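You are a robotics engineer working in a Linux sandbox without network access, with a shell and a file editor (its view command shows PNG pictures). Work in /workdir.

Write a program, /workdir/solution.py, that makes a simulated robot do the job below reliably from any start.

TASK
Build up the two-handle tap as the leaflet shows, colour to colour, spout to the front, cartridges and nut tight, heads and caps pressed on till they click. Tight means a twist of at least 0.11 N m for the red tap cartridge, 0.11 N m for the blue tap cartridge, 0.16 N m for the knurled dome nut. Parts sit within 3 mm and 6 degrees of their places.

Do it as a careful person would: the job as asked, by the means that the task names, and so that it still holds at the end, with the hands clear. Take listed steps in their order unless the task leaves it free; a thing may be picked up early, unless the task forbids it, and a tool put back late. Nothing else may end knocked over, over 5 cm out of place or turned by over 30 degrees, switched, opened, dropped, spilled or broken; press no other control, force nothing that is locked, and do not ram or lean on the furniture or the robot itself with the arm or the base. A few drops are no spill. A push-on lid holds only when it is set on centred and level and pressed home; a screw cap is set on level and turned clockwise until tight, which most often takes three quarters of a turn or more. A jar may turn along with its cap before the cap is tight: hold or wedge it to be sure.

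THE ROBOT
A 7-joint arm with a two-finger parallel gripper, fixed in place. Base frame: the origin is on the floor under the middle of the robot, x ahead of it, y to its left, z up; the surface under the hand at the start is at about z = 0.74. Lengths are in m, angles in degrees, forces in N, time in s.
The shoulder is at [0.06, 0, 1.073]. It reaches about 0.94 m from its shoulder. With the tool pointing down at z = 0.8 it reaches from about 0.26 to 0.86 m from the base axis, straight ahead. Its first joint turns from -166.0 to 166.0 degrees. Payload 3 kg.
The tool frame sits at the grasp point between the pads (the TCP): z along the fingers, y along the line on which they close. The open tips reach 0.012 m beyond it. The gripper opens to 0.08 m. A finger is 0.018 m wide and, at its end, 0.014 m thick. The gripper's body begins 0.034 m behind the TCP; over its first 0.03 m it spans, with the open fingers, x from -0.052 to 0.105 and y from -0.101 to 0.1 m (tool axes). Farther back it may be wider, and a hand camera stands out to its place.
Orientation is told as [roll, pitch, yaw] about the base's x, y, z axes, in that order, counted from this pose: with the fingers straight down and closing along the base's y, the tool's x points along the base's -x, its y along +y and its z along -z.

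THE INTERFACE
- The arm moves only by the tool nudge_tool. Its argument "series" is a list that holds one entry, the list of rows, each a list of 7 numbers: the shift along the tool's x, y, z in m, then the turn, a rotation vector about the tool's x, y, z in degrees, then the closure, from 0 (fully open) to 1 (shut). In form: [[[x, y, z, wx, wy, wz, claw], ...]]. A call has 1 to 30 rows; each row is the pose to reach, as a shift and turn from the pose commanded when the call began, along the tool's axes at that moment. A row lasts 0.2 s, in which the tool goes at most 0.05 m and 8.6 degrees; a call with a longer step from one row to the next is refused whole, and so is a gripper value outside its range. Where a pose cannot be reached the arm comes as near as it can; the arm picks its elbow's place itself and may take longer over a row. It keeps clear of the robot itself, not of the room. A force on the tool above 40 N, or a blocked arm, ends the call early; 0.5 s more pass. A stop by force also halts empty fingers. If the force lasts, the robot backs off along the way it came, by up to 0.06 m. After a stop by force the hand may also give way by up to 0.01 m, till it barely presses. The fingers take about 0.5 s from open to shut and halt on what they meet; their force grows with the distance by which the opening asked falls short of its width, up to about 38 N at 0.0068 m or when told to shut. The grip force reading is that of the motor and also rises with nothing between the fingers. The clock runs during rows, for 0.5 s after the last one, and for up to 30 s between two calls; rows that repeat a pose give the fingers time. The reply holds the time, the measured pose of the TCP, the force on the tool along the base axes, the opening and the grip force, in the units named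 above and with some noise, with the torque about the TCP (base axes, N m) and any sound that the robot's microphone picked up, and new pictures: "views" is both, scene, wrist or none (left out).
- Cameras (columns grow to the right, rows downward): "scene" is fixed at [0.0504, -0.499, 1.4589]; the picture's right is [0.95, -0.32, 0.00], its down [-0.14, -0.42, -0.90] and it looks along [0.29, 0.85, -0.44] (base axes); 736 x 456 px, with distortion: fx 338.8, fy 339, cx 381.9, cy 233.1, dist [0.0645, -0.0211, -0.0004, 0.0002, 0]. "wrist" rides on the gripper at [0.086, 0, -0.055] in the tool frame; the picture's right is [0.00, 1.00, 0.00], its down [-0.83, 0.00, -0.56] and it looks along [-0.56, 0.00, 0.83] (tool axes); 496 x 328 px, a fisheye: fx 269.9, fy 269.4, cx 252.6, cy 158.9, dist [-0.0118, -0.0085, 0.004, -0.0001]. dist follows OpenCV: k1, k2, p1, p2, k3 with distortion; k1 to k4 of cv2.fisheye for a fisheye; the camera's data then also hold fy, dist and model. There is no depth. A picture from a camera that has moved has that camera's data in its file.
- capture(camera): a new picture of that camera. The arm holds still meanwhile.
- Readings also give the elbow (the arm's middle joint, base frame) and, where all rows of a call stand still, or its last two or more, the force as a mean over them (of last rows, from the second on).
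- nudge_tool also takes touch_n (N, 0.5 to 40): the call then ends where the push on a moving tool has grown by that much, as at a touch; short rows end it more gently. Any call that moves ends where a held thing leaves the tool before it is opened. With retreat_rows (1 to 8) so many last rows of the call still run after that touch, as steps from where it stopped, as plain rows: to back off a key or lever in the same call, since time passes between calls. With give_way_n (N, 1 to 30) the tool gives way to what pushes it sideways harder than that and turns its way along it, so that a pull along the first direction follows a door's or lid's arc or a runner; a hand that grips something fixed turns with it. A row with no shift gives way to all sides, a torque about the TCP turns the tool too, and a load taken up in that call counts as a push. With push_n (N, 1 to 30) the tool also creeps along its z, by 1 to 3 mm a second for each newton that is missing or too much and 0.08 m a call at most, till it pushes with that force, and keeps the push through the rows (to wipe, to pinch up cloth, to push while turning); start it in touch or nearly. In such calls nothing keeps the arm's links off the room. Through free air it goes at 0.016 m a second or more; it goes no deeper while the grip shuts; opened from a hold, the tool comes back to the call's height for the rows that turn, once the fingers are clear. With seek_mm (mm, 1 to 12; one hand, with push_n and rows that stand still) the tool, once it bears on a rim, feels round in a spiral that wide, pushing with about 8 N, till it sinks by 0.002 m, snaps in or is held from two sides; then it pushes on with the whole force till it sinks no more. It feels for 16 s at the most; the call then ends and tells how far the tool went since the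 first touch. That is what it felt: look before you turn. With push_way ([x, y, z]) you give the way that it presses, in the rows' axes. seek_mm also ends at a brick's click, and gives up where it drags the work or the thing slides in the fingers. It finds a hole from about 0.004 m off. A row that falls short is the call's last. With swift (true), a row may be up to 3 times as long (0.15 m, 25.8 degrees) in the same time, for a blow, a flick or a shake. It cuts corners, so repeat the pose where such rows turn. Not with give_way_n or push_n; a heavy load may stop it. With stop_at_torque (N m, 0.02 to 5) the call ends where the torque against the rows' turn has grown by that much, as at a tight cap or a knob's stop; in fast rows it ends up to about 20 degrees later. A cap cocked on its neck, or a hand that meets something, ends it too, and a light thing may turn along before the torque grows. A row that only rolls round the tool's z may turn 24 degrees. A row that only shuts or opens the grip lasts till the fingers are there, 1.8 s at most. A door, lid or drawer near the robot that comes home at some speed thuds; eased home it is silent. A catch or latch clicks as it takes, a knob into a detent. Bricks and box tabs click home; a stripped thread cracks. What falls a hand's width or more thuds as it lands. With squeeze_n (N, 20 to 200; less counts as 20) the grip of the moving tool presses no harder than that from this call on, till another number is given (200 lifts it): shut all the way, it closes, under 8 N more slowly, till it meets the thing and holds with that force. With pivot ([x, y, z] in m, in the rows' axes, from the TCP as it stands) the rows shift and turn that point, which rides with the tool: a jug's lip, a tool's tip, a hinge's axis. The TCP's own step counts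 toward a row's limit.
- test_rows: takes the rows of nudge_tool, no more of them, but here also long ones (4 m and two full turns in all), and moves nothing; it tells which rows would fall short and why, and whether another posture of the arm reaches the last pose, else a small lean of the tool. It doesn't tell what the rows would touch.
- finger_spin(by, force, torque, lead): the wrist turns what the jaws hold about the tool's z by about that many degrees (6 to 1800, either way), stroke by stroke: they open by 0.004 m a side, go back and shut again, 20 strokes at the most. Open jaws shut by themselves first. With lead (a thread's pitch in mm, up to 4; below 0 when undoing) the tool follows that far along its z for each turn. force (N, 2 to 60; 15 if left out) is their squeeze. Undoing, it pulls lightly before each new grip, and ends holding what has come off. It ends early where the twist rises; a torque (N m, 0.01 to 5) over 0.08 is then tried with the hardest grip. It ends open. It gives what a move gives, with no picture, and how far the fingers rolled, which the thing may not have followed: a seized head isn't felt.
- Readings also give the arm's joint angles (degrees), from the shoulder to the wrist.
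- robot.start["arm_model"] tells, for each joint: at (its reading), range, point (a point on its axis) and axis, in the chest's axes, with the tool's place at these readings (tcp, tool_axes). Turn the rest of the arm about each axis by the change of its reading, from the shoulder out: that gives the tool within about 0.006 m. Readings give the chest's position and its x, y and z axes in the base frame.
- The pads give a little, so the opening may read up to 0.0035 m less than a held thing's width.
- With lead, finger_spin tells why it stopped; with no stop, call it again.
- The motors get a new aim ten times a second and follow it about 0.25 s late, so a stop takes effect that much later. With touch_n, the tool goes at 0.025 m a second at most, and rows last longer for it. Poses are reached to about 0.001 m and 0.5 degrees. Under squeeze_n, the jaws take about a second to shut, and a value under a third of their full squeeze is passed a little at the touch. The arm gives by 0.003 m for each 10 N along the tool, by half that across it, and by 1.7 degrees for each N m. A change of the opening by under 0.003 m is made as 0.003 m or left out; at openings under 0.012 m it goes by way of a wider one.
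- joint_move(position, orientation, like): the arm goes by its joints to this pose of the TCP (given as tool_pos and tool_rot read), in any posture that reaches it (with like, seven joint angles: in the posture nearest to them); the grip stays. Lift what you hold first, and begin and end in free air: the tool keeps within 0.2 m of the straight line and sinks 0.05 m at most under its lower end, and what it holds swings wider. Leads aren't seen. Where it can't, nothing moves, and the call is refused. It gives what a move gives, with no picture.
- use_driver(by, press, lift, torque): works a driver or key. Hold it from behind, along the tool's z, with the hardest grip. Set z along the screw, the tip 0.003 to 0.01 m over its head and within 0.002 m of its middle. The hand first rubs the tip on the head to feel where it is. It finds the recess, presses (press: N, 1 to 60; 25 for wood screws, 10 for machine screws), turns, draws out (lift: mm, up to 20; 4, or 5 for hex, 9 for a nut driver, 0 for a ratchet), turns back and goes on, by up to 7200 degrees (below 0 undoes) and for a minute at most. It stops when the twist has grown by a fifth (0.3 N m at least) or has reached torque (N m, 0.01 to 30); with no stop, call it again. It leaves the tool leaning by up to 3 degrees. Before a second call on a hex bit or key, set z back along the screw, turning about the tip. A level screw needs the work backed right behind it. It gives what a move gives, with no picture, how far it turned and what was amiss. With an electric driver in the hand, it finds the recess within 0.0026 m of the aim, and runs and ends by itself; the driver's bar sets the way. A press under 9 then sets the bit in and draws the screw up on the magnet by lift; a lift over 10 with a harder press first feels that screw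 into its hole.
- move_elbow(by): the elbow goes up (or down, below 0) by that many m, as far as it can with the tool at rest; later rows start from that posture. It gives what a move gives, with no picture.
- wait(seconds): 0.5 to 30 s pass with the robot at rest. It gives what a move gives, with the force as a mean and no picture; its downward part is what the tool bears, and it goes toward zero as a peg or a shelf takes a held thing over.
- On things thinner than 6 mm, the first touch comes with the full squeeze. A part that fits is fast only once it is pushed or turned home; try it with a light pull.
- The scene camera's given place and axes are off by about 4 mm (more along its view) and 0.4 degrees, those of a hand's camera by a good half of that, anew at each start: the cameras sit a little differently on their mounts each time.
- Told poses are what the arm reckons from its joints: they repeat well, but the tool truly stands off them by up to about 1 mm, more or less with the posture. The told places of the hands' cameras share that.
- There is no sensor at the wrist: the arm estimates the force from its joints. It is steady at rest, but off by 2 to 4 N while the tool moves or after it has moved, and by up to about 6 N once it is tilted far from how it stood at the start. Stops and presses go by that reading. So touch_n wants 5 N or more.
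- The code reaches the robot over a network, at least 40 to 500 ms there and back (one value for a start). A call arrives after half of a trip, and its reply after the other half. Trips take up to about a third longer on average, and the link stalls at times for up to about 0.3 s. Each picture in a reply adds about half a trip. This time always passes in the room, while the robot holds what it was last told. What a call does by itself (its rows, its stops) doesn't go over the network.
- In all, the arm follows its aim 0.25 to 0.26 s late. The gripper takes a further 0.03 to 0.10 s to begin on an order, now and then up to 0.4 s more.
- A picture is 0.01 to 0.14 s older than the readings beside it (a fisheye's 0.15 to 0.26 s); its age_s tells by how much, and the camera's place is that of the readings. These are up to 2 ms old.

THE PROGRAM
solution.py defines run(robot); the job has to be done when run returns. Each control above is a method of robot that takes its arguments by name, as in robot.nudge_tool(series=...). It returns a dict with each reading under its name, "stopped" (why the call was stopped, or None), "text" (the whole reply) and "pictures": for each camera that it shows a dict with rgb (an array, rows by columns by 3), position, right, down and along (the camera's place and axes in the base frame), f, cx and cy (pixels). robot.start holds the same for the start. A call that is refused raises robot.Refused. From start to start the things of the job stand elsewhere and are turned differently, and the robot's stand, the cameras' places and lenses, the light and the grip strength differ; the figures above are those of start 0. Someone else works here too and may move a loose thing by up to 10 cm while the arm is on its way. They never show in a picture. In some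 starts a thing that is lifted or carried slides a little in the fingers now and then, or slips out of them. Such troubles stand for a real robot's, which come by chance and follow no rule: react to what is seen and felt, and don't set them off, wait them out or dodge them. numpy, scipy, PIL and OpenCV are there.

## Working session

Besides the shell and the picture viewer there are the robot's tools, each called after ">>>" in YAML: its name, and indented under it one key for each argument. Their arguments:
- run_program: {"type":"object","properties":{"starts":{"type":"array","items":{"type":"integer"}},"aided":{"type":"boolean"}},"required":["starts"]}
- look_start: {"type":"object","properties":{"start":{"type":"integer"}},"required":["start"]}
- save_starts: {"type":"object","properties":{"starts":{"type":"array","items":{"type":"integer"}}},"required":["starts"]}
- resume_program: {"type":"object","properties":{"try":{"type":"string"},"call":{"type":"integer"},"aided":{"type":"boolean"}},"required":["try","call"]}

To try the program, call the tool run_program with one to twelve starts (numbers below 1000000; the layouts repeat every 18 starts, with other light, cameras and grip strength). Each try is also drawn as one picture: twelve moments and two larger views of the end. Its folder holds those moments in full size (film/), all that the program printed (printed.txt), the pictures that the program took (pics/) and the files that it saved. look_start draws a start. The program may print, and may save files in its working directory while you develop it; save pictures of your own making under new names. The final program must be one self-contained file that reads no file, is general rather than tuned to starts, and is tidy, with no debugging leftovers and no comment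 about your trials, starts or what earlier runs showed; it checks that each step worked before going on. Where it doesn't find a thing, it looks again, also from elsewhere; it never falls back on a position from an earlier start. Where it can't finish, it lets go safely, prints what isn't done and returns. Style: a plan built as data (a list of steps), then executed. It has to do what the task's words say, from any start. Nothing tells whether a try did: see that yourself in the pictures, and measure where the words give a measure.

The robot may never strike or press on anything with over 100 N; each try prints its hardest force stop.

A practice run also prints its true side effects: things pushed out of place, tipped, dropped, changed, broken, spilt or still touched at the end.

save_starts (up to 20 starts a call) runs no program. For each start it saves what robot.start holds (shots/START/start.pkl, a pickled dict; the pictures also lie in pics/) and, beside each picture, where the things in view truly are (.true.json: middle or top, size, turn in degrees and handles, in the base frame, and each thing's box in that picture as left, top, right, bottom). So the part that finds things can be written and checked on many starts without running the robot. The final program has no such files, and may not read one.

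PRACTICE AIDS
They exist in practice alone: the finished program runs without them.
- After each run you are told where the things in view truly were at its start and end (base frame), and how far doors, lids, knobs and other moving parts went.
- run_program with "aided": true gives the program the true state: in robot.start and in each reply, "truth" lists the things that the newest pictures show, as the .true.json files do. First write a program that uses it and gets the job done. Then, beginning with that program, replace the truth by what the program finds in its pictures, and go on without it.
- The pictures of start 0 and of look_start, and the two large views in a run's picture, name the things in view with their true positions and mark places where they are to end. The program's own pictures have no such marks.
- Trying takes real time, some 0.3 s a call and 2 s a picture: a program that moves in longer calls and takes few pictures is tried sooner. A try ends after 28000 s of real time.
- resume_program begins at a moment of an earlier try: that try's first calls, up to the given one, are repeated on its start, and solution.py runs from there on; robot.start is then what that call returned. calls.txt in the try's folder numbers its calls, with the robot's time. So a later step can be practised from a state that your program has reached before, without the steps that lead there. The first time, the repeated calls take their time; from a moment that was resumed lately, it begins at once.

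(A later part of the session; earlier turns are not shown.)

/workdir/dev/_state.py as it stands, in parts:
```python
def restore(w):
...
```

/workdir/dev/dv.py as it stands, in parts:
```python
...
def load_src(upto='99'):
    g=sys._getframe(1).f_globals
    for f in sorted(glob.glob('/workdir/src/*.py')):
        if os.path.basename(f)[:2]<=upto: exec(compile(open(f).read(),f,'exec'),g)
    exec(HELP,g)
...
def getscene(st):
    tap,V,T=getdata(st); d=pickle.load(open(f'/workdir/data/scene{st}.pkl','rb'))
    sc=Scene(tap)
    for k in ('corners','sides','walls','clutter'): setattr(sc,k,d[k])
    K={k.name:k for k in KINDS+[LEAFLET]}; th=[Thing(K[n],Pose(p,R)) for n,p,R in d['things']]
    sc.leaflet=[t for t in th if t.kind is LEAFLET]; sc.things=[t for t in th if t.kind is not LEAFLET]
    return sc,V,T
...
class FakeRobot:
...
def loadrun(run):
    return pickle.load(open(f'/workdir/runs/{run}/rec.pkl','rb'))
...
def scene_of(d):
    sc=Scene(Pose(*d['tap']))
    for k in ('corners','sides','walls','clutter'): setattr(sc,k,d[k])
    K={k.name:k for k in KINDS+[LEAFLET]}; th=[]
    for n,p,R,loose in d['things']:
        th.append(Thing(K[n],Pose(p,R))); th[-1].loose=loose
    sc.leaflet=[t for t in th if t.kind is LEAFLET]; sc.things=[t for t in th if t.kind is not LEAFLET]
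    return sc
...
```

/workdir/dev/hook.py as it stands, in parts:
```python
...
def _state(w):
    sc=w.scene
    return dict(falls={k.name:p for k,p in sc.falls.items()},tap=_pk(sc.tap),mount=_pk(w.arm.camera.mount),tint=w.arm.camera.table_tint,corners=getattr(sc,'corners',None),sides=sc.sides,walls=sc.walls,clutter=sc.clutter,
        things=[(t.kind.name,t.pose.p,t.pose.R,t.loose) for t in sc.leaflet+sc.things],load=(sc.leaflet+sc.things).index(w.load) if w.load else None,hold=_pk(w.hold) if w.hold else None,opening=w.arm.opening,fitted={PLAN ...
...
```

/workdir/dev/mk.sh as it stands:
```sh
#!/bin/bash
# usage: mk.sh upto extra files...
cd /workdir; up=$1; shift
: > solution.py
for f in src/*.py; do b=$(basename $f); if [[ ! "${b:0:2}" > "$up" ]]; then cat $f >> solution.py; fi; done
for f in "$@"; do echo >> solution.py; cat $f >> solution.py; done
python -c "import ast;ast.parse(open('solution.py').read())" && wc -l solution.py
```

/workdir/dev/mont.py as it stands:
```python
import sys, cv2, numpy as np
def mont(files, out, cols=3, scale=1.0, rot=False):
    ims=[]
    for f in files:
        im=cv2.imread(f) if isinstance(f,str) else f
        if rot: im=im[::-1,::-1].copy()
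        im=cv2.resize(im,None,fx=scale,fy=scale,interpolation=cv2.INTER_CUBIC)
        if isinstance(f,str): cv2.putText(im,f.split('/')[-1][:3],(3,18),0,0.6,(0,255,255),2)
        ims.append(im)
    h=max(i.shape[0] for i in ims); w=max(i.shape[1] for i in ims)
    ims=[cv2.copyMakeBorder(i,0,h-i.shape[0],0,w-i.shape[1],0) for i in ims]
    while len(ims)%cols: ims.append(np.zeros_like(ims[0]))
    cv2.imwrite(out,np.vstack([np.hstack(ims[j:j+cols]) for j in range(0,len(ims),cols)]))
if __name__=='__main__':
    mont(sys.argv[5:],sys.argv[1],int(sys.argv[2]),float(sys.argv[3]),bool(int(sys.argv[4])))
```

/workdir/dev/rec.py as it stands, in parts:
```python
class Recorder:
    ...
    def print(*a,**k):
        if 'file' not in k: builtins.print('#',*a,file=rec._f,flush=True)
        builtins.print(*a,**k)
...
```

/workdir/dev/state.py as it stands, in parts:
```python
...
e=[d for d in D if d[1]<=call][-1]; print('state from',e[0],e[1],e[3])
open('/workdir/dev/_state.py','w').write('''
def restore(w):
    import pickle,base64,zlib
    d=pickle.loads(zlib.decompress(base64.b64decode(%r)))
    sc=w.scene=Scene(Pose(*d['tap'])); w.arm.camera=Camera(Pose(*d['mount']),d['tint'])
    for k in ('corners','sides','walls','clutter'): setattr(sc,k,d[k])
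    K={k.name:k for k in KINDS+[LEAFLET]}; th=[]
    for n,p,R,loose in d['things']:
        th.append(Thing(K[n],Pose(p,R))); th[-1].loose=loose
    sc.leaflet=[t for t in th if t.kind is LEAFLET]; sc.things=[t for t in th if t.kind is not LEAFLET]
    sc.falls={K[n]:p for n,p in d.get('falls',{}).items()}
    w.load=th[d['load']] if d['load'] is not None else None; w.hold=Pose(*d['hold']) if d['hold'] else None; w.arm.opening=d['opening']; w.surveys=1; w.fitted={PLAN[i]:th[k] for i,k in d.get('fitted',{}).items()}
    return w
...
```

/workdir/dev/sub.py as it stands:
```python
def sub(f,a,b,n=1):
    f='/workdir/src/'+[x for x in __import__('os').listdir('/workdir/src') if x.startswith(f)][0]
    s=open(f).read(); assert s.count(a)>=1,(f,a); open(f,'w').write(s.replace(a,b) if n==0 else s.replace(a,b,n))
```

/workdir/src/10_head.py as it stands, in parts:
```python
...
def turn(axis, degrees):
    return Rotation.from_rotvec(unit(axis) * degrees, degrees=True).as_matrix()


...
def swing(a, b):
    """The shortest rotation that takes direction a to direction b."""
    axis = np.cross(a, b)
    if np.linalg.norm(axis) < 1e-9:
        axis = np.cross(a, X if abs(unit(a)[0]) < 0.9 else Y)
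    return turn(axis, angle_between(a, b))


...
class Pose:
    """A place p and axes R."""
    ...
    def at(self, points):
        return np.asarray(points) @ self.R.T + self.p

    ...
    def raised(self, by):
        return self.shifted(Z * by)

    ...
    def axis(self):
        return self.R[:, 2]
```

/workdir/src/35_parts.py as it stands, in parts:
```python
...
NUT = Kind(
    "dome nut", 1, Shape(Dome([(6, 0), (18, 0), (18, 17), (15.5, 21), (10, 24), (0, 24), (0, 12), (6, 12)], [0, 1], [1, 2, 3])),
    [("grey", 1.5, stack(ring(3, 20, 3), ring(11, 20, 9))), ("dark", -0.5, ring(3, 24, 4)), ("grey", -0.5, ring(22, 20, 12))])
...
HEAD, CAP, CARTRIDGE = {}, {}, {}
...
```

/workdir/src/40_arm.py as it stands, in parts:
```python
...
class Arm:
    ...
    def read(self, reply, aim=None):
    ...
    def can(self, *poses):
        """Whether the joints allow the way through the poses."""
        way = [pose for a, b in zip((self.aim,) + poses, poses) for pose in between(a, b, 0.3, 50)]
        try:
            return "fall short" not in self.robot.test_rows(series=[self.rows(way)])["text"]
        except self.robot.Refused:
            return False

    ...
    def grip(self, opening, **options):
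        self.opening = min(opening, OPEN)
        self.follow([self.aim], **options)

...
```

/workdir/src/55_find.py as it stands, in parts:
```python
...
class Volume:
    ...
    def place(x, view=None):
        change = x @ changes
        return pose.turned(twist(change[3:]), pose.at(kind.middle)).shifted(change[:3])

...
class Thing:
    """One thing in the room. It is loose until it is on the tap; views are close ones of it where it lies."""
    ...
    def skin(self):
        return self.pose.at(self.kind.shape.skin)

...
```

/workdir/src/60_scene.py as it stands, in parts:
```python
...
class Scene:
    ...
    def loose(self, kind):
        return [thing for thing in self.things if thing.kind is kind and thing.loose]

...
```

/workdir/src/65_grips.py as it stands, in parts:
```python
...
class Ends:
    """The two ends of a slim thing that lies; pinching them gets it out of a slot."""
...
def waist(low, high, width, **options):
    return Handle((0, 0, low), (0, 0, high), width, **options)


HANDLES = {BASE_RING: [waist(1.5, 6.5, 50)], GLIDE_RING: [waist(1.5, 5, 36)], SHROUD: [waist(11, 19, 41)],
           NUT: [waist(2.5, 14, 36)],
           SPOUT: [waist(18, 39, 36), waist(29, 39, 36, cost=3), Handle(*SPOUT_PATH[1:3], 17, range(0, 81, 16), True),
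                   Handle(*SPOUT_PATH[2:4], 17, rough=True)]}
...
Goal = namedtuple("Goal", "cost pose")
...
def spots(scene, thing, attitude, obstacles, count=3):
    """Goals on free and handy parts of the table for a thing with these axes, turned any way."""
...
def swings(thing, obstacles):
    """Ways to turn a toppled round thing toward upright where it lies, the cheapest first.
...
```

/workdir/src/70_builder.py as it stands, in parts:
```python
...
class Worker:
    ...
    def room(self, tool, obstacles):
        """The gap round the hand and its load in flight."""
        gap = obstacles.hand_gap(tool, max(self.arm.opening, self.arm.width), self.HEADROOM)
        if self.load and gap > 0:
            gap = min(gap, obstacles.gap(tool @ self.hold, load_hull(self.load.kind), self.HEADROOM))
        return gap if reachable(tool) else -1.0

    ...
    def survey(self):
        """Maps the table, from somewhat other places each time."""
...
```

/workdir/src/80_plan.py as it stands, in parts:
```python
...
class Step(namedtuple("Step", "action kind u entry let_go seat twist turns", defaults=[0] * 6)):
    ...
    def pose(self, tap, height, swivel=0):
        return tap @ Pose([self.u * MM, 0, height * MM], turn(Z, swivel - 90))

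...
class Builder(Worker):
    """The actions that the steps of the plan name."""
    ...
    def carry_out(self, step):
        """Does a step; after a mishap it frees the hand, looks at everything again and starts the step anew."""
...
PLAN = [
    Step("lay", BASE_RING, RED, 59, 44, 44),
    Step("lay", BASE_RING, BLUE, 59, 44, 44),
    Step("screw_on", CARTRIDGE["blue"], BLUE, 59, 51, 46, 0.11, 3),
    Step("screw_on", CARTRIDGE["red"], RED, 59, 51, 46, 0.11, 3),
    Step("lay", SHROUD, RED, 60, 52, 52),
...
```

View /workdir/dev/m.png

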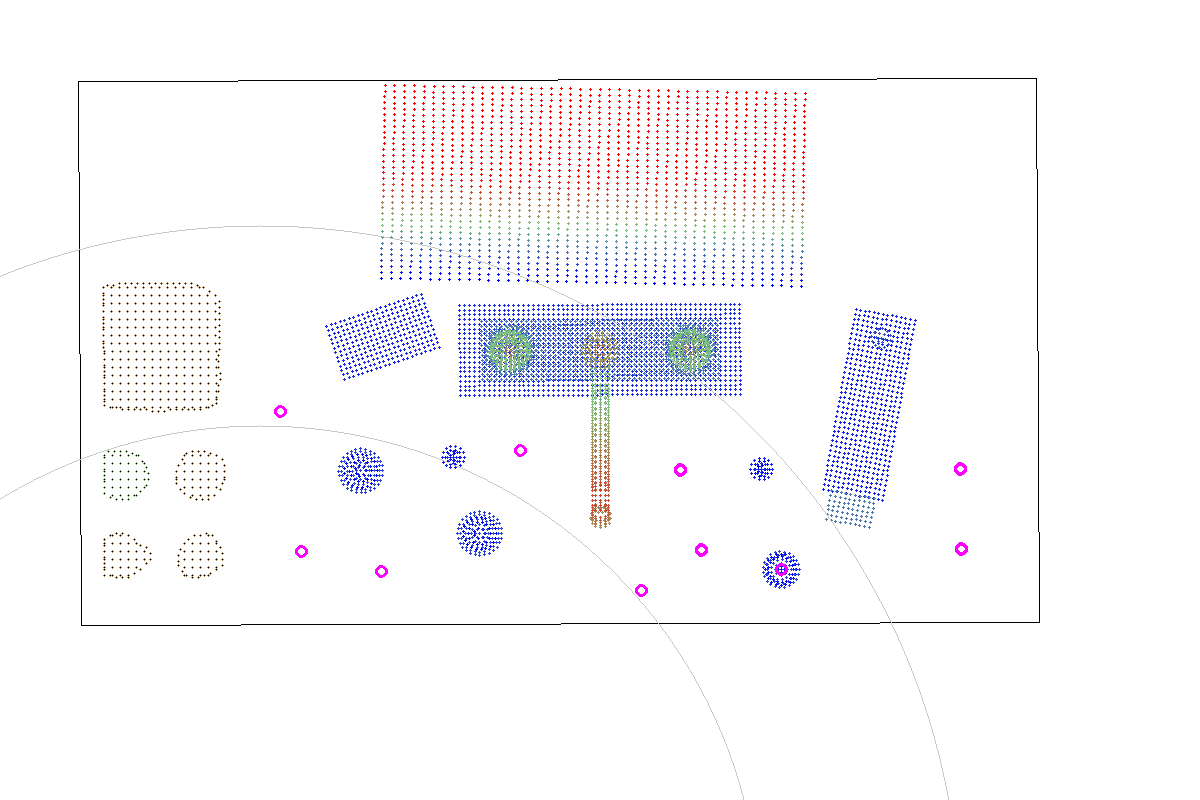

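```bash
cd /workdir/dev; cat > i3.py <<'E'
from dv import *
load_src()
sc=scene_of(pickle.load(open('s27.pkl','rb'))); thing=sc.loose(NUT)[0]
for wo in ([thing],[thing]+[t for t in sc.things if t.loose and t.kind in HANDLES]):
  obstacles=sc.obstacles(wo); t0=time.time()
  for v in np.arange(0.04,-0.27,-0.03):
    s=''
    for u in np.arange(-0.39,0.4,0.03):
        p=sc.tap.at([u,v,0]); t=Thing(NUT,Pose([*p[:2],thing.pose.p[2]],thing.pose.R))
        sw=list(itertools.islice(swings(t,obstacles),9)); s+=' '+(str(len(sw)) if sw else '.')
    print(f'{v:5.2f}',s)
  print(time.time()-t0)
E
OMP_NUM_THREADS=1 python i3.py; cat ../src/35_parts.py | sed -n 1,123p
```

```text
 0.04  . . . . . . . . . . . . . . . . . . . . . . . . . . .
 0.01  . . . . . . . . . . . . . . . . . . . . . . . . . . .
-0.02  . . . . . . . . . . . . . . . . . . . . . . . . . . .
-0.05  . . . . . . . . . . . . . . . . . . . . . . . . . . .
-0.08  . . . . . . . . . . . . . . . . . . . . . . . . . . .
-0.11  . . . . . . . . . . . . . . . . . . . . . . . . . . .
-0.14  . . . . . . . . . . . . . . . . . . . . . . . . . . .
-0.17  . . . . . . . . . . . . . . . . . . . . . . . . . . .
-0.20  . . . . . 1 . . . . . . . . . . . . . . . . . . . . .
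-0.23  . . . . . 2 . 6 . . . . . . . . . 3 1 2 2 1 . . . . .
-0.26  . . . . 3 6 3 8 9 9 6 . . . . . 7 9 9 4 2 1 . . . . .
4.80156397819519
 0.04  . . . . . . . . . . . . . . . . . . . . . . . . . . .
 0.01  . . . . . . . . . . . . . . . . . . . . . . . . . . .
-0.02  . . . . . . . . . . . . . . . . . . . . . . . . . . .
-0.05  . . . . . . . . . . . . . . . . . . . . . . . . . . .
-0.08  . . . . . . . . . . . . . . . . . . . . . . . . . . .
-0.11  . . . . . . . 2 1 . . . . . . . . . . . . . . . . . .
-0.14  . . . . . 1 3 6 2 . . . . . . . . . . . . . . . . . .
-0.17  . . . . . 4 3 9 9 . . . . . . . . . . . . . . . . . .
-0.20  . . . . . 1 7 8 9 5 . . . . . . . . . . . . . . . . .
-0.23  . . . . 2 4 9 9 9 9 . . . . . . . 3 1 2 2 1 . . . . .
-0.26  . . . . 3 7 9 9 9 9 9 . . . . . 7 9 9 4 2 1 . . . . .
6.262535095214844


# ---------------------------------------------------------------- the tap and its parts

TABLE = 0.74


def sleeve(inner, outer, height):
    return [(inner, 0), (outer, 0), (outer, height), (inner, height)]


BOSSES = [Lathe(sleeve(10, 15.7, 14.8), [1, 2, 3], [1], at=(u, 0, 44)) for u in (-90, 90)]
POST = Lathe([(0, 0), (10.7, 0), (10.7, 47.9), (9.3, 49.2), (5.5, 49.2), (5.5, 61.6), (4.7, 62.4), (0, 62.4)],
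             [1, 2, 6], [1], at=(0, 0, 44))
MARKS = [Box((u - 18.3, -42.4, 18), (u + 18.3, -31.6, 18)) for u in (-90, 90)]
TAP = Shape(*BOSSES, POST, *MARKS)
TAP_BODY = Shape(*BOSSES, POST, Box((-140, -45, 0), (140, 45, 18)), Box((-118, -29, 18), (118, 29, 44)))


def patch(xs, ys, z):
    return np.array(list(itertools.product(xs, ys, [z])), float)


def stack(*points):
    return np.concatenate(points)


def sheath(path, radius):
    """Points round a line of points."""
    return stack(*(p + ring(radius, 0, 6) @ swing(Z, q - p).T for p, q in zip(path[:-1], path[1:])))


def lying(yaws, pitch=0, roll=0, low=0, high=0):
    """Ways to rest: axes, and the lowest and highest place of the origin."""
    return [(turn(Z, yaw) @ turn(Y, pitch) @ turn(X, roll), low * MM, max(low, high) * MM) for yaw in yaws]


UPRIGHT = lying([0])
SLIDING, TURNING, TUMBLING = np.array([[1, 1, 0, 0, 0, 0], [1, 1, 0, 0, 0, 1], [1, 1, 1, 1, 1, 1]])


class Kind:
    """A kind of loose thing, and how it is told in pictures.

    probes are (colour, weight, points in mm); the very first point is the one searched for.
    rests are the ways in which it is laid out, freedom tells which shifts and turns are open in them,
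    and tilts are those in which it may lie after a fall.
    """

    def __init__(self, name, count, shape, probes, rests=UPRIGHT, freedom=SLIDING, tilts=(0, 20, 95, 180)):
        self.name, self.count, self.shape = name, count, shape
        self.rests, self.freedom, self.tilts = rests, freedom, tilts
        self.probes = [(colour, weight, np.array(points, float) * MM) for colour, weight, points in probes]
        low, high = shape.skin.min(0), shape.skin.max(0)
        self.middle, self.size = (low + high) / 2, np.linalg.norm(high - low) / 2
        self.round = len(shape.pieces) == 1 and isinstance(shape.pieces[0], Lathe)
        self.ends = np.array([0 * Z, high[2] * Z] if self.round else [low, high])

    def changes(self, pose):
        """The shifts and turns, six numbers each and of their likely size, that the pose may need."""
        at_rest = any(abs(pose.axis[2] - level) < 1e-5 for level in (-1, *(R[2, 2] for R, _, _ in self.rests)))
        return np.diag(np.repeat([3 * MM, 3 * MM / self.size], 3))[np.flatnonzero(self.freedom if at_rest else TUMBLING)]


BASE_RING = Kind(
    "base ring", 2, Shape(Lathe([(16.1, 0), (25, 0), (25, 6.5), (22.5, 8), (16.1, 8)], [0, 1, 2, 4], [1])),
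    [("grey", 1, ring(20, 8, 16)), ("table", 0.5, ring(8, 4, 6)), ("grey", -0.5, ring(31, 6, 12))],
    tilts=(0, 25, 60, 90))
GLIDE_RING = Kind(
    "glide ring", 2, Shape(Lathe(sleeve(11.3, 18, 5), [0, 1, 2, 3], [1])),
    [("grey", 1, ring(14.6, 4, 12)), ("table", 0.5, ring(4, 4, 4)), ("grey", -0.5, ring(23, 4, 12))],
    tilts=(0, 25, 60, 90))
SHROUD = Kind(
    "shroud", 2, Shape(Lathe([(17.5, 0), (20.5, 0), (20, 18), (18, 25), (13.2, 32), (7.8, 32), (7.8, 29), (17, 22)],
                             [0, 1, 4, 5], [1, 2, 3])),
    [("grey", 1, ring(11, 32, 12)), ("dark", 0.5, ring(3, 32, 4)), ("grey", -0.5, ring(25, 28, 12))])
NUT = Kind(
    "dome nut", 1, Shape(Dome([(6, 0), (18, 0), (18, 17), (15.5, 21), (10, 24), (0, 24), (0, 12), (6, 12)], [0, 1], [1, 2, 3])),
    [("grey", 1.5, stack(ring(3, 20, 3), ring(11, 20, 9))), ("dark", -0.5, ring(3, 24, 4)), ("grey", -0.5, ring(22, 20, 12))])
HEAD_SHAPE = Shape(Lathe([(0, 0), (22, 0), (22, 25), (19, 28), (8.8, 28), (8.8, 21), (0, 21)], [1, 3, 4], [1],
                         marks=[(4, 0), (22, 15.3), (22, 23.3)]))
CAP_SHAPE = Shape(Lathe([(0, 0), (7.6, 0), (7.6, 6.6), (11, 6.6), (11, 12.8), (6, 14.2), (0, 14.5)], [1, 3, 4], [1, 3]))
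CARTRIDGE_SHAPE = Shape(Lathe([(0, 0), (9.3, 0), (9.3, 13.5), (12, 13.5), (12, 16), (10.3, 16), (10.3, 29.5), (7.1, 29.5),
                               (7.1, 40), (4, 40), (4, 53.5), (0, 53.5)], [1, 3, 4, 7, 8, 10], [1, 5, 7, 9]))
HEAD, CAP, CARTRIDGE = {}, {}, {}
for hue, other in (("red", "blue"), ("blue", "red")):
    HEAD[hue] = Kind(f"{hue} head", 1, HEAD_SHAPE, [
        ("grey", 1.3, stack(ring(17, 28, 12), ring(4, 28, 3))), ("grey", -0.5, ring(28, 28, 12)),
        (hue, 1, ring(22, 20, 16)), (other, -1, ring(22, 20, 16))])
    CAP[hue] = Kind(f"{hue} cap", 1, CAP_SHAPE, [
        (hue, 1.5, stack(ring(2, 12, 2), ring(7, 12, 8))), (hue, -1, ring(16, 12, 12))], tilts=(0, 63, 90, 180))
    CARTRIDGE[hue] = Kind(f"{hue} cartridge", 1, CARTRIDGE_SHAPE, [
        ("brass", 1, line((0, 0, 20), (0, 0, 14), 3)), (hue, 1.5, line((0, 0, 33), (0, 0, 37), 3)),
        (other, -1.5, line((0, 0, 33), (0, 0, 37), 3)), ("brass", 0.3, line((0, 0, 46), (0, 0, 51), 3)),
        ("brass", -0.5, stack(ring(17, 20, 6), ring(13, 40, 6)))],
        lying([0], low=3) + lying(range(0, 360, 10), 102, low=15.5), TURNING, tilts=(0, 70, 102))

SPOUT_PATH = np.array([(18, 0, 19), (40, 0, 19), (136, 0, 68), (160.3, 0, 68), (167.5, 0, 53.5), (167.5, 0, 47)])
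SPOUT = Kind(
    "spout", 1, Shape(Lathe(sleeve(11.5, 18, 39), [0, 1, 2, 3], [1]), Tube(SPOUT_PATH, 8.5),
                      Lathe(sleeve(0, 10.2, 18), [1], [1], at=(167.5, 0, 29))),
    [("grey", 1.1, stack([(88, 0, 43.5)], line(*SPOUT_PATH[1:3], 12), SPOUT_PATH[3:], [(28, 0, 19)])),
     ("grey", 0.4, stack(ring(14, 36, 8), ring(8, 20, 3))),
     ("grey", -0.7, sheath(line(*SPOUT_PATH[1:3], 25), 18))],
    [rest for way in ((0, 0, 14), (12, 0, 4), (17, 0, 18), (14, 25, 8, 20), (14, -25, 8, 20), (2, 80, 12, 24), (2, -80, 12, 24))
     for rest in lying(range(0, 360, 6), *way)], TUMBLING)
BLOCK = Kind(
    "valve block", 1, Shape(Box((-50, -28, 0), (50, 28, 16))),
    [("wood", 1.5, stack(patch([0], [0], 16), patch([-44, -15, 15, 44], [-22, 22], 16))),
     ("wood", -1, stack(patch([-40, 0, 40], [-37, 37], 16), patch([-59, 59], [-20, 0, 20], 16)))],
    lying(range(0, 180, 6)), TURNING)
REST = Kind(
    "spout rest", 1, Shape(Box((-30, -77, 0), (30, 106, 14)), Box((-22, -106, 0), (22, -77, 46)),
                           Lathe(sleeve(0, 9.5, 18), [2], [1], at=(0, 82, 14))),
    [("wood", 1.5, stack(patch([-23, 23], range(0, 101, 33), 12), patch([-23, 23], [-35, -70], 12), patch([-15, 15], [-85, -100], 44))),
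     ("wood", -1, stack(patch([-39, 39], range(-100, 101, 40), 12), patch([-20, 20], [115], 12)))],
    lying(range(0, 360, 5)), TURNING)
LEAFLET = Kind(
    "leaflet", 1, Shape(Box((-210, 0, 0), (210, 328, 0), spacing=10)),
    [("table", 1, patch([-190, -160, 160, 190], [-4], 6)), ("table", 1, patch([-222, 222], [0, 15], 0)),
     ("table", -1, patch(range(-200, 201, 50), [12], 0)), ("table", -1, patch([-200, 200], [12, 30, 60], 0))],
    lying(range(-20, 21, 2), roll=54), TURNING)
KINDS = [BLOCK, REST, SPOUT, BASE_RING, GLIDE_RING, SHROUD, NUT, *CARTRIDGE.values(), *HEAD.values(), *CAP.values()]
```

```bash
cd /workdir/dev; cat > e2.py <<'E'
from sub import sub
sub('65','''def spots(scene, thing, attitude, obstacles, count=3):''','''def spots(scene, thing, attitude, obstacles, count=3, apart=0.07):''')
sub('65','np.arange(-0.24, 0.05, 0.02), 0))','np.arange(-0.3, 0.05, 0.02), 0))')
sub('65','''                if min(room[k], inside[k]) > 0.015 and all(np.linalg.norm(places[k] - places[j]) > 0.07 for j in best):
''','''                if min(room[k], inside[k]) > 0.015 and np.all(np.linalg.norm(places[best] - places[k], axis=1) > apart):
''')
sub('65','NUT: [waist(2.5, 14, 36)],','NUT: [waist(2.5, 14, 36), Ends(24, 25.5)],')
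sub('65','HEAD[hue]: [waist(7, 25, 44)],','HEAD[hue]: [waist(7, 25, 44), Ends(28, 29.5)],')
sub('65','The two ends of a slim thing that lies; pinching them gets it out of a slot.','The two ends of a round thing that lies on its side; pinching them gets it out of a tight place.')
sub('70','''    def turn_over(self, thing):''','''    def can_swing(self, swing):
        return self.arm.can(swing.grip.tool.raised(0.07), swing.grip.tool, swing.sweep[0])

    def turning_places(self, thing, obstacles):
        """Goals on the table at which a toppled thing has room to be turned; the more ways, the better."""
        places, rated = {}, []
        for goal in spots(self.scene, thing, thing.pose.R, obstacles, None, 0):
            if np.linalg.norm(goal.pose.p - thing.pose.p) > 0.015:
                places.setdefault((*goal.pose.at(thing.kind.middle).round(3), *goal.pose.axis.round(2)), []).append(goal)
        for goals in places.values():
            ways = list(itertools.islice(swings(Thing(thing.kind, goals[0].pose), obstacles), 9))
            if ways:
                rated.append((goals[0].cost / 2 + ways[0].grip.cost + 9 - len(ways) / 2, ways[0], goals))
        able = (place for place in sorted(rated, key=lambda place: place[0])[:40] if self.can_swing(place[1]))
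        return [Goal(cost, goal.pose) for cost, _, goals in itertools.islice(able, 15) for goal in goals]

    def turn_over(self, thing):''')
sub('70','''        swing = next((swing for swing in itertools.islice(swings(thing, obstacles), 12)
                      if arm.can(swing.grip.tool.raised(0.07), swing.grip.tool, swing.sweep[0])), None)
        if not swing:
            goals, roomy = [], {}
            for goal in spots(scene, thing, thing.pose.R, obstacles, 10):
                key = *goal.pose.p.round(3), *goal.pose.axis.round(2)
                if key not in roomy:
                    roomy[key] = next(swings(Thing(thing.kind, goal.pose), obstacles), None)
                if roomy[key] and np.linalg.norm(goal.pose.p - thing.pose.p) > 0.02:
                    goals.append(Goal(goal.cost + roomy[key].grip.cost + 9, goal.pose))
''','''        swing = next(filter(self.can_swing, itertools.islice(swings(thing, obstacles), 12)), None)
        if not swing:
            goals = self.turning_places(thing, obstacles)
''')
E
python e2.py; cat > i4.py <<'E'
from dv import *
load_src()
start=loadrun('045_start0')['start']
def staged(st,upto):
    sc,_,_=getscene(st)
    for step in PLAN[:upto]:
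        if step.action in('lay','screw_on','click_on'):
            t=sc.loose(step.kind)[0]; t.pose=step.pose(sc.tap,step.seat); t.loose=False
    return sc
for st in map(int,sys.argv[1:]):
    out=[]; t0=time.time()
    for upto in (4,11,13,15):
        for tilt in (180,90):
            sc=staged(st,upto); w=Builder(FakeRobot(start)); w.scene=sc; kind=PLAN[upto].kind
            t=sc.loose(kind)[0]; tl=tilt if tilt==180 or kind not in CAP.values() else 63
            R=turn(X,tl); t.pose=Pose([*t.pose.p[:2],0.74-(kind.shape.skin@R[2]).min()],R)
            g=w.turning_places(t,sc.obstacles([t])); out.append(f'{kind.name[:6]}{tilt}:{len({tuple(x.pose.p.round(3)) for x in g})}/{min([x.cost for x in g],default=99):.0f}')
    print(st,*out,f'{time.time()-t0:.0f}s',flush=True)
E
export OMP_NUM_THREADS=1; (python i4.py 0 1 2 3 4 5 6 7 8 > a.txt &  python i4.py 9 10 11 12 13 14 15 16 17 > b.txt; wait); cat a.txt b.txt
```

```text
Still running in the background as job /tmp/bash_jobs.1000/f45acfeaef6e (pid 12375).
```

```bash
cd /workdir/dev; cat a.txt b.txt
```

```text
0 shroud180:15/2 shroud90:15/2 dome n180:18/2 dome n90:15/3 red he180:15/-0 red he90:15/3 red ca180:15/0 red ca90:15/4 75s
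1 shroud180:15/1 shroud90:15/3 dome n180:49/1 dome n90:15/3 red he180:15/0 red he90:15/3 red ca180:15/-0 red ca90:15/4 67s
2 shroud180:15/1 shroud90:15/3 dome n180:16/-0 dome n90:15/3 red he180:15/-0 red he90:15/3 red ca180:15/0 red ca90:15/4 80s
3 shroud180:15/-0 shroud90:15/1 dome n180:19/-0 dome n90:15/2 red he180:15/-0 red he90:15/2 red ca180:15/-0 red ca90:15/3 95s
4 shroud180:15/1 shroud90:15/3 dome n180:27/2 dome n90:15/3 red he180:15/1 red he90:15/3 red ca180:15/0 red ca90:15/4 68s
5 shroud180:15/2 shroud90:15/3 dome n180:17/0 dome n90:15/3 red he180:15/-0 red he90:15/3 red ca180:15/1 red ca90:15/4 73s
6 shroud180:15/1 shroud90:15/3 dome n180:15/2 dome n90:15/4 red he180:15/1 red he90:15/4 red ca180:15/0 red ca90:15/4 65s
9 shroud180:15/1 shroud90:15/3 dome n180:15/1 dome n90:15/3 red he180:15/0 red he90:15/3 red ca180:15/0 red ca90:15/4 74s
10 shroud180:15/0 shroud90:15/2 dome n180:22/-0 dome n90:15/3 red he180:15/-0 red he90:15/3 red ca180:15/-0 red ca90:15/4 82s
11 shroud180:15/1 shroud90:15/2 dome n180:15/1 dome n90:15/3 red he180:15/0 red he90:15/3 red ca180:15/-0 red ca90:15/4 72s
12 shroud180:15/2 shroud90:15/2 dome n180:21/0 dome n90:15/2 red he180:15/-0 red he90:15/2 red ca180:15/0 red ca90:15/4 74s
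13 shroud180:15/1 shroud90:15/2 dome n180:15/1 dome n90:15/3 red he180:15/0 red he90:15/3 red ca180:15/0 red ca90:15/4 75s
14 shroud180:15/4 shroud90:15/4 dome n180:19/1 dome n90:15/3 red he180:15/0 red he90:13/3 red ca180:15/-0 red ca90:15/4 73s
15 shroud180:15/1 shroud90:15/3 dome n180:18/0 dome n90:15/2 red he180:15/-0 red he90:15/3 red ca180:15/-0 red ca90:15/4 74s
```

```bash
cd /workdir; kill -- -$(cat /tmp/bash_jobs.1000/f45acfeaef6e/pid) 2>/dev/null; sed -n 690,760p runs/047_start27/calls.txt | awk '{printf "%s:%s:%s ", $1,$2,substr($4,1,1)}'; cat > dev/state2.py <<'E'
import sys,pickle,base64,zlib,re
d=pickle.load(open(sys.argv[1],'rb')); n=int(sys.argv[2])
idx=[i for i in range(n) if i not in (7,9,12)]
d['fitted']=dict(zip(idx,[k for k,t in enumerate(d['things']) if not t[3]]))
s=open('/workdir/dev/_state.py').read()
s=re.sub(r"b64decode\('[^']*'\)","b64decode(%r)"%base64.b64encode(zlib.compress(pickle.dumps(d))).decode(),s)
open('/workdir/dev/_state.py','w').write(s)
E
python dev/state.py 045_start0 300; python dev/state2.py dev/s27.pkl 11; cat > dev/_res.py <<'E'
def run(robot):
    b=restore(Builder(robot)); b.arm.opening=b.arm.width
    b.survey()
    for step in PLAN[11:13]:
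        b.carry_out(step)
E
dev/mk.sh 99 dev/hook.py dev/_state.py dev/_res.py dev/rec.py
```

```text
690:1047.5:n 691:1048.9:n 692:1050.1:n 693:1053.7:n 694:1054.0:t 695:1056.8:n 696:1057.9:n 697:1059.2:n 698:1061.2:n 699:1062.2:n 700:1063.5:n 701:1065.2:n 702:1066.3:n 703:1066.7:t 704:1066.9:t 705:1070.8:n 706:1071.7:n 707:1072.1:t 708:1072.4:t 709:1074.8:n 710:1075.8:n 711:1076.2:t 712:1076.4:t 713:1078.8:n 714:1079.8:n 715:1080.2:t 716:1080.5:t 717:1082.8:n 718:1083.8:n 719:1088.5:t 720:1089.5:n 721:1089.8:t 722:1092.8:n 723:1093.8:n 724:1094.2:t 725:1095.4:n 726:1096.4:n 727:1100.0:n 728:1101.4:n 729:1103.1:n 730:1104.3:n 731:1106.1:n 732:1109.3:n 733:1110.7:n 734:1110.9:t 735:1111.2:t 736:1114.3:n 737:1115.3:n 738:1115.7:t 739:1116.0:t 740:1118.4:n 741:1119.4:n 742:1119.8:t 743:1120.0:t 744:1122.0:n 745:1123.0:n 746:1123.5:t 747:1123.8:t 748:1126.1:n 749:1127.1:n 750:1127.5:t 751:1127.9:t 752:1129.9:n 753:1130.9:n 754:1131.3:t 755:1131.5:t 756:1134.1:n 757:1135.2:n 758:1135.6:t 759:1135.9:t 760:1137.5:n state from take 298 ['red cap', 'grip(c0.7 w22 lean0 roll0)']
2139 solution.py
```

>>> resume_program:
  try: "047_start27"
  call: 718
  aided: true

```text
start 27: the program crashed; ended at 2063 s after 969 calls; force stops 0; side effects: none; picture: runs/048_start27/film.png
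truly, at the start (base frame, m): base ring middle [0.114, 0.662, 0.744], turned 121.0 degrees; valve shroud middle [0.103, 0.4, 0.756], turned -104.0 degrees; base ring middle [0.074, 0.508, 0.744], turned -149.0 degrees; valve shroud middle [0.191, 0.478, 0.756], turned -11.0 degrees; glide ring middle [0.414, 0.439, 0.742], turned 171.0 degrees; glide ring middle [0.516, 0.404, 0.742], turned 10.0 degrees; swivel spout middle [0.665, 0.502, 0.794], turned -10.0 degrees; red tap cartridge middle [0.215, 0.571, 0.77], turned 2.0 degrees; red tap head middle [0.356, 0.363, 0.754], turned 15.0 degrees; red index cap middle [0.297, 0.468, 0.747], turned 130.0 degrees; blue tap cartridge middle [0.155, 0.569, 0.77], turned 2.0 degrees; blue tap head middle [0.279, 0.392, 0.754], turned 11.0 degrees; blue index cap middle [0.352, 0.459, 0.747], turned -14.0 degrees; knurled dome nut middle [0.48, 0.464, 0.752], turned -96.0 degrees
truly, at the end (base frame, m): base ring middle [0.31, 0.575, 0.788], turned -179.0 degrees; valve shroud middle [0.49, 0.575, 0.808], turned -11.0 degrees; base ring middle [0.49, 0.576, 0.788], turned 92.0 degrees; valve shroud middle [0.31, 0.575, 0.808], turned 9.0 degrees; glide ring middle [0.4, 0.576, 0.832], turned -110.0 degrees; glide ring middle [0.4, 0.576, 0.787], turned 10.0 degrees; swivel spout middle [0.399, 0.495, 0.827], turned -1.0 degrees; red tap cartridge middle [0.31, 0.575, 0.813], turned 34.0 degrees; red index cap middle [0.253, 0.468, 0.747], turned 143.0 degrees; blue tap cartridge middle [0.49, 0.575, 0.813], turned -24.0 degrees; blue tap head middle [0.279, 0.392, 0.754], turned 11.0 degrees; blue index cap middle [0.561, 0.456, 0.747], turned -107.0 degrees; knurled dome nut middle [0.397, 0.638, 0.753], turned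 16.0 degrees; tap leaflet middle [0.394, 0.75, 0.873], turned -1.0 degrees; valve block middle [0.183, 0.588, 0.748], turned 18.0 degrees; spout rest middle [0.666, 0.506, 0.763], turned -10.0 degrees
  inspect dome nut 4 0.14 tilt 102
  inspect dome nut 4 0.46 tilt 16
  inspect dome nut 4 0.46 tilt 89
Setback: the dome nut can't be brought to a good place.
  inspect dome nut 4 0.45 tilt 21
  inspect dome nut 4 0.45 tilt 89
  inspect dome nut 3 0.32 tilt 88
  inspect dome nut 4 0.34 tilt 21
  SLID knurled dome nut call 674 [-2.93 -0.58 -0.7 ] 56 w 0.0345
Setback: the dome nut is not between the fingers.
Setback: the dome nut is not between the fingers.
Setback: the dome nut is not between the fingers.
Setback: the dome nut is not between the fingers.
Setback: the dome nut is not between the fingers.
Setback: the dome nut is not between the fingers.
Traceback (most recent call last):
  File "solution.py", line 2138, in run
    try: _run(rec)
         ~~~~^^^^^
  File "solution.py", line 2090, in run
    b.carry_out(step)
    ~~~~~~~~~~~^^^^^^
  File "solution.py", line 1973, in carry_out
    raise Trouble(f"a step went wrong {self.TRIES} times")
<run_path>.Trouble: a step went wrong 7 times
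```

```bash
cd /workdir; grep -n "^#\|refine" runs/048_start27/trace.txt | cut -c1-170 | head -150
```

```text
1:# >> survey [831s]
3:# >> unwind [832s]
48:# >> unwind [867s]
49:# >> unwind [867s]
50:# >> screw_on dome nut@0 [867s]
51:# >> insert dome nut@0 [867s]
52:# >> search  [867s]
53:# >> inspect dome nut   [867s]
70:  refine dome nut n4 fit 0.00 d[0.13 0.66 0.  ] turn 0.0
71:  refine dome nut n4 fit 0.16 d[-0.06 -0.48  0.  ] turn 0.0
72:  refine dome nut n4 fit 0.11 d[-1.1  -0.86  0.  ] turn 0.0
73:  refine dome nut n4 fit 0.14 d[-0.49 -0.01  0.  ] turn 0.0
74:  refine dome nut n4 fit 0.18 d[-1.21 -1.    0.79] turn 3.6
75:  refine dome nut n4 fit 0.18 d[ 0.08 -0.64 -1.08] turn 2.9
76:  refine dome nut n4 fit 0.18 d[-0.02 -1.37  0.08] turn 3.7
77:  refine dome nut n4 fit 0.25 d[0.21 0.48 1.19] turn 10.7
78:  refine dome nut n4 fit 0.27 d[-0.05  0.59 -0.17] turn 8.6
79:  refine dome nut n4 fit 0.19 d[-0.08  1.7  -0.61] turn 7.8
80:  refine dome nut n4 fit 0.14 d[-1.91 -0.59  0.  ] turn 0.0
81:  refine dome nut n4 fit 0.13 d[-0.68  1.22  0.  ] turn 0.0
82:  refine dome nut n4 fit 0.11 d[ 0.95 -0.09  0.  ] turn 0.0
83:#   inspect dome nut 4 0.14 tilt 102
84:# >> inspect dome nut   [883s]
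101:  refine dome nut n4 fit 0.40 d[-4.76  2.38  0.  ] turn 0.0
102:  refine dome nut n4 fit 0.40 d[1.18 0.67 0.  ] turn 0.0
103:  refine dome nut n4 fit 0.40 d[1.07 1.15 0.  ] turn 0.0
104:  refine dome nut n4 fit 0.34 d[0.5  0.66 0.  ] turn 0.0
105:  refine dome nut n4 fit 0.50 d[0.13 0.02 2.36] turn 4.8
106:  refine dome nut n4 fit 0.50 d[ 0.34 -0.08  1.83] turn 5.4
107:  refine dome nut n4 fit 0.50 d[ 0.39 -0.19  1.74] turn 5.1
108:  refine dome nut n4 fit 0.47 d[-0.42  0.85 -1.83] turn 4.9
109:  refine dome nut n4 fit 0.47 d[-1.66  1.74 -1.71] turn 4.9
110:  refine dome nut n4 fit 0.47 d[ 0.12  0.46 -1.9 ] turn 4.9
111:  refine dome nut n4 fit 0.31 d[-0.79  0.39  0.  ] turn 0.0
112:  refine dome nut n4 fit 0.31 d[-0.48 -0.09  0.  ] turn 0.0
113:  refine dome nut n4 fit 0.32 d[ 1.01 -0.1   0.  ] turn 0.0
114:#   inspect dome nut 4 0.46 tilt 16
115:# >> inspect dome nut [906s]
133:  refine dome nut n4 fit 0.49 d[-0.3  -1.15  2.11] turn 4.9
134:  refine dome nut n4 fit 0.27 d[-1.24 -0.37  0.  ] turn 0.0
135:  refine dome nut n4 fit 0.27 d[-2.79 -0.16  0.  ] turn 0.0
136:  refine dome nut n4 fit 0.21 d[ 0.27 -0.72  0.  ] turn 0.0
137:  refine dome nut n4 fit 0.49 d[ 0.39 -1.72  3.73] turn 0.7
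138:  refine dome nut n4 fit 0.49 d[ 0.26 -0.27  1.83] turn 8.0
139:  refine dome nut n4 fit 0.48 d[-0.26 -1.42  2.76] turn 7.6
140:  refine dome nut n4 fit 0.51 d[ 0.3   0.92 -1.46] turn 10.6
141:  refine dome nut n4 fit 0.45 d[-0.84  0.83 -2.07] turn 8.9
142:  refine dome nut n4 fit 0.35 d[ 0.03 -0.21  0.36] turn 3.0
143:  refine dome nut n4 fit 0.30 d[-0.26 -0.64  0.  ] turn 0.0
144:  refine dome nut n4 fit 0.26 d[0.11 0.52 0.  ] turn 0.0
145:  refine dome nut n4 fit 0.26 d[-0.13 -2.04  0.  ] turn 0.0
146:#   inspect dome nut 4 0.46 tilt 89
147:# >> turn_over dome nut [928s]
167:# >> take dome nut grip(c3.6 w36 lean22 roll-20) [949s]
172:  refine dome nut n5 fit 0.52 d[ 0.04 -0.03 -0.1 ] turn 1.1
176:  refine dome nut n6 fit 0.52 d[ 0.05  0.03 -0.17] turn 2.5
177:# >> turn_over dome nut [954s]
197:# >> take dome nut grip(c4.0 w36 lean22 roll-20) [973s]
202:  refine dome nut n7 fit 0.52 d[ 0.01  0.01 -0.02] turn 2.4
206:  refine dome nut n8 fit 0.52 d[ 0.02  0.02 -0.03] turn 2.4
207:# >> turn_over dome nut [979s]
227:# >> take dome nut grip(c4.2 w36 lean22 roll-20) [999s]
232:  refine dome nut n9 fit 0.52 d[ 0.02  0.01 -0.01] turn 3.0
236:  refine dome nut n10 fit 0.52 d[ 0.01  0.02 -0.08] turn 3.2
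237:# >> turn_over dome nut [1005s]
257:# >> take dome nut grip(c4.3 w36 lean22 roll-20) [1024s]
262:  refine dome nut n11 fit 0.52 d[ 0.01  0.03 -0.03] turn 3.5
266:  refine dome nut n12 fit 0.52 d[ 0.   -0.    0.08] turn 2.2
267:# >> turn_over dome nut [1029s]
287:# >> take dome nut grip(c4.2 w36 lean22 roll-20) [1048s]
292:  refine dome nut n13 fit 0.52 d[-0.   -0.   -0.02] turn 1.9
296:  refine dome nut n14 fit 0.52 d[ 0.03  0.04 -0.1 ] turn 3.2
297:# >> turn_over dome nut [1053s]
317:# >> take dome nut grip(c4.3 w36 lean22 roll-20) [1071s]
322:  refine dome nut n15 fit 0.53 d[0.02 0.03 0.03] turn 2.9
326:  refine dome nut n16 fit 0.52 d[-0.04 -0.03 -0.06] turn 3.7
327:# >> turn_over dome nut [1076s]
347:# >> take dome nut grip(c4.4 w36 lean22 roll-20) [1095s]
352:  refine dome nut n17 fit 0.53 d[ 0.03  0.07 -0.02] turn 3.5
356:  refine dome nut n18 fit 0.52 d[-0.04 -0.06  0.  ] turn 4.1
357:# >> turn_over dome nut [1100s]
377:# >> take dome nut grip(c4.4 w36 lean22 roll-20) [1118s]
382:  refine dome nut n19 fit 0.53 d[0.05 0.04 0.  ] turn 3.0
386:  refine dome nut n20 fit 0.53 d[-0.02 -0.05  0.1 ] turn 2.0
387:# >> turn_over dome nut [1124s]
407:# >> take dome nut grip(c4.3 w36 lean22 roll-20) [1142s]
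412:  refine dome nut n21 fit 0.52 d[-0.03  0.   -0.  ] turn 1.8
416:  refine dome nut n22 fit 0.53 d[ 0.04  0.05 -0.09] turn 2.7
417:# >> turn_over dome nut [1147s]
438:# >> take dome nut grip(c4.4 w36 lean22 roll-20) [1165s]
443:  refine dome nut n23 fit 0.53 d[ 0.01 -0.01  0.01] turn 2.7
447:  refine dome nut n24 fit 0.52 d[-0.07 -0.06  0.09] turn 1.9
448:# >> turn_over dome nut [1170s]
468:# >> take dome nut grip(c4.3 w36 lean22 roll-20) [1189s]
473:  refine dome nut n25 fit 0.53 d[ 0.03  0.04 -0.08] turn 2.1
477:  refine dome nut n26 fit 0.53 d[ 0.03  0.03 -0.03] turn 2.8
478:# >> turn_over dome nut [1195s]
499:# >> take dome nut grip(c4.5 w36 lean22 roll-20) [1214s]
504:  refine dome nut n27 fit 0.53 d[-0.03 -0.05  0.05] turn 2.3
508:  refine dome nut n28 fit 0.53 d[ 0.01  0.02 -0.07] turn 2.8
509:# Setback: the dome nut can't be brought to a good place.
510:# >> free_hand [1220s]
511:# >> let_go [1220s]
514:# >> survey [1222s]
516:# >> unwind [1223s]
561:# >> unwind [1260s]
565:# >> unwind [1264s]
566:# >> screw_on dome nut@0 [1264s]
567:# >> insert dome nut@0 [1264s]
568:# >> search  [1264s]
569:# >> inspect dome nut   [1264s]
586:  refine dome nut n4 fit 0.35 d[0.56 2.31 0.  ] turn 0.0
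587:  refine dome nut n4 fit 0.39 d[ 1.19 -0.17  0.  ] turn 0.0
588:  refine dome nut n4 fit 0.38 d[-0.21  0.61  0.  ] turn 0.0
589:  refine dome nut n4 fit 0.37 d[0.76 0.48 0.  ] turn 0.0
590:  refine dome nut n4 fit 0.50 d[-0.38  0.04  2.15] turn 5.2
591:  refine dome nut n4 fit 0.49 d[-0.56  0.13  1.93] turn 8.7
592:  refine dome nut n4 fit 0.50 d[-0.39 -0.25  2.09] turn 6.7
593:  refine dome nut n4 fit 0.46 d[-0.96  0.68 -1.43] turn 4.8
594:  refine dome nut n4 fit 0.46 d[-0.53  3.16 -4.11] turn 9.4
595:  refine dome nut n4 fit 0.49 d[-0.26  0.71 -1.31] turn 11.2
596:  refine dome nut n4 fit 0.30 d[ 0.3  -0.16  0.  ] turn 0.0
597:  refine dome nut n4 fit 0.29 d[0.04 0.79 0.  ] turn 0.0
598:  refine dome nut n4 fit 0.32 d[-0.26  0.32  0.  ] turn 0.0
599:#   inspect dome nut 4 0.45 tilt 21
600:# >> inspect dome nut [1282s]
617:  refine dome nut n4 fit 0.47 d[-0.25 -0.4   0.28] turn 4.1
618:  refine dome nut n4 fit 0.27 d[-0.79 -0.16  0.  ] turn 0.0
619:  refine dome nut n4 fit 0.23 d[ 0.08 -0.45  0.  ] turn 0.0
620:  refine dome nut n4 fit 0.18 d[ 0.69 -0.61  0.  ] turn 0.0
621:  refine dome nut n4 fit 0.44 d[ 0.44 -0.22  1.51] turn 4.0
622:  refine dome nut n4 fit 0.43 d[ 0.58 -0.18  1.66] turn 2.4
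623:  refine dome nut n4 fit 0.47 d[ 0.97 -0.33  2.36] turn 2.5
624:  refine dome nut n4 fit 0.50 d[ 0.11  1.93 -1.55] turn 10.8
625:  refine dome nut n4 fit 0.32 d[0.18 0.64 0.67] turn 2.6
626:  refine dome nut n4 fit 0.33 d[ 0.32 -0.65  1.29] turn 2.8
627:  refine dome nut n4 fit 0.26 d[0.04 0.81 0.  ] turn 0.0
628:  refine dome nut n4 fit 0.30 d[-0.75 -0.15  0.  ] turn 0.0
629:  refine dome nut n4 fit 0.26 d[-0.1   0.51  0.  ] turn 0.0
630:#   inspect dome nut 4 0.45 tilt 89
631:# >> turn_over dome nut [1302s]
651:# >> take dome nut grip(c3.7 w36 lean22 roll-20) [1322s]
656:  refine dome nut n5 fit 0.50 d[ 0.12  0.   -0.15] turn 0.6
660:  refine dome nut n6 fit 0.51 d[ 0.05  0.07 -0.03] turn 1.1
661:# >> turn_over dome nut [1328s]
681:# >> take dome nut grip(c4.0 w36 lean22 roll-20) [1344s]
686:  refine dome nut n7 fit 0.51 d[-0.01 -0.06  0.07] turn 1.2
690:  refine dome nut n8 fit 0.52 d[ 0.04  0.04 -0.1 ] turn 1.0
691:# >> turn_over dome nut [1349s]
711:# >> take dome nut grip(c4.0 w36 lean22 roll-20) [1366s]
```

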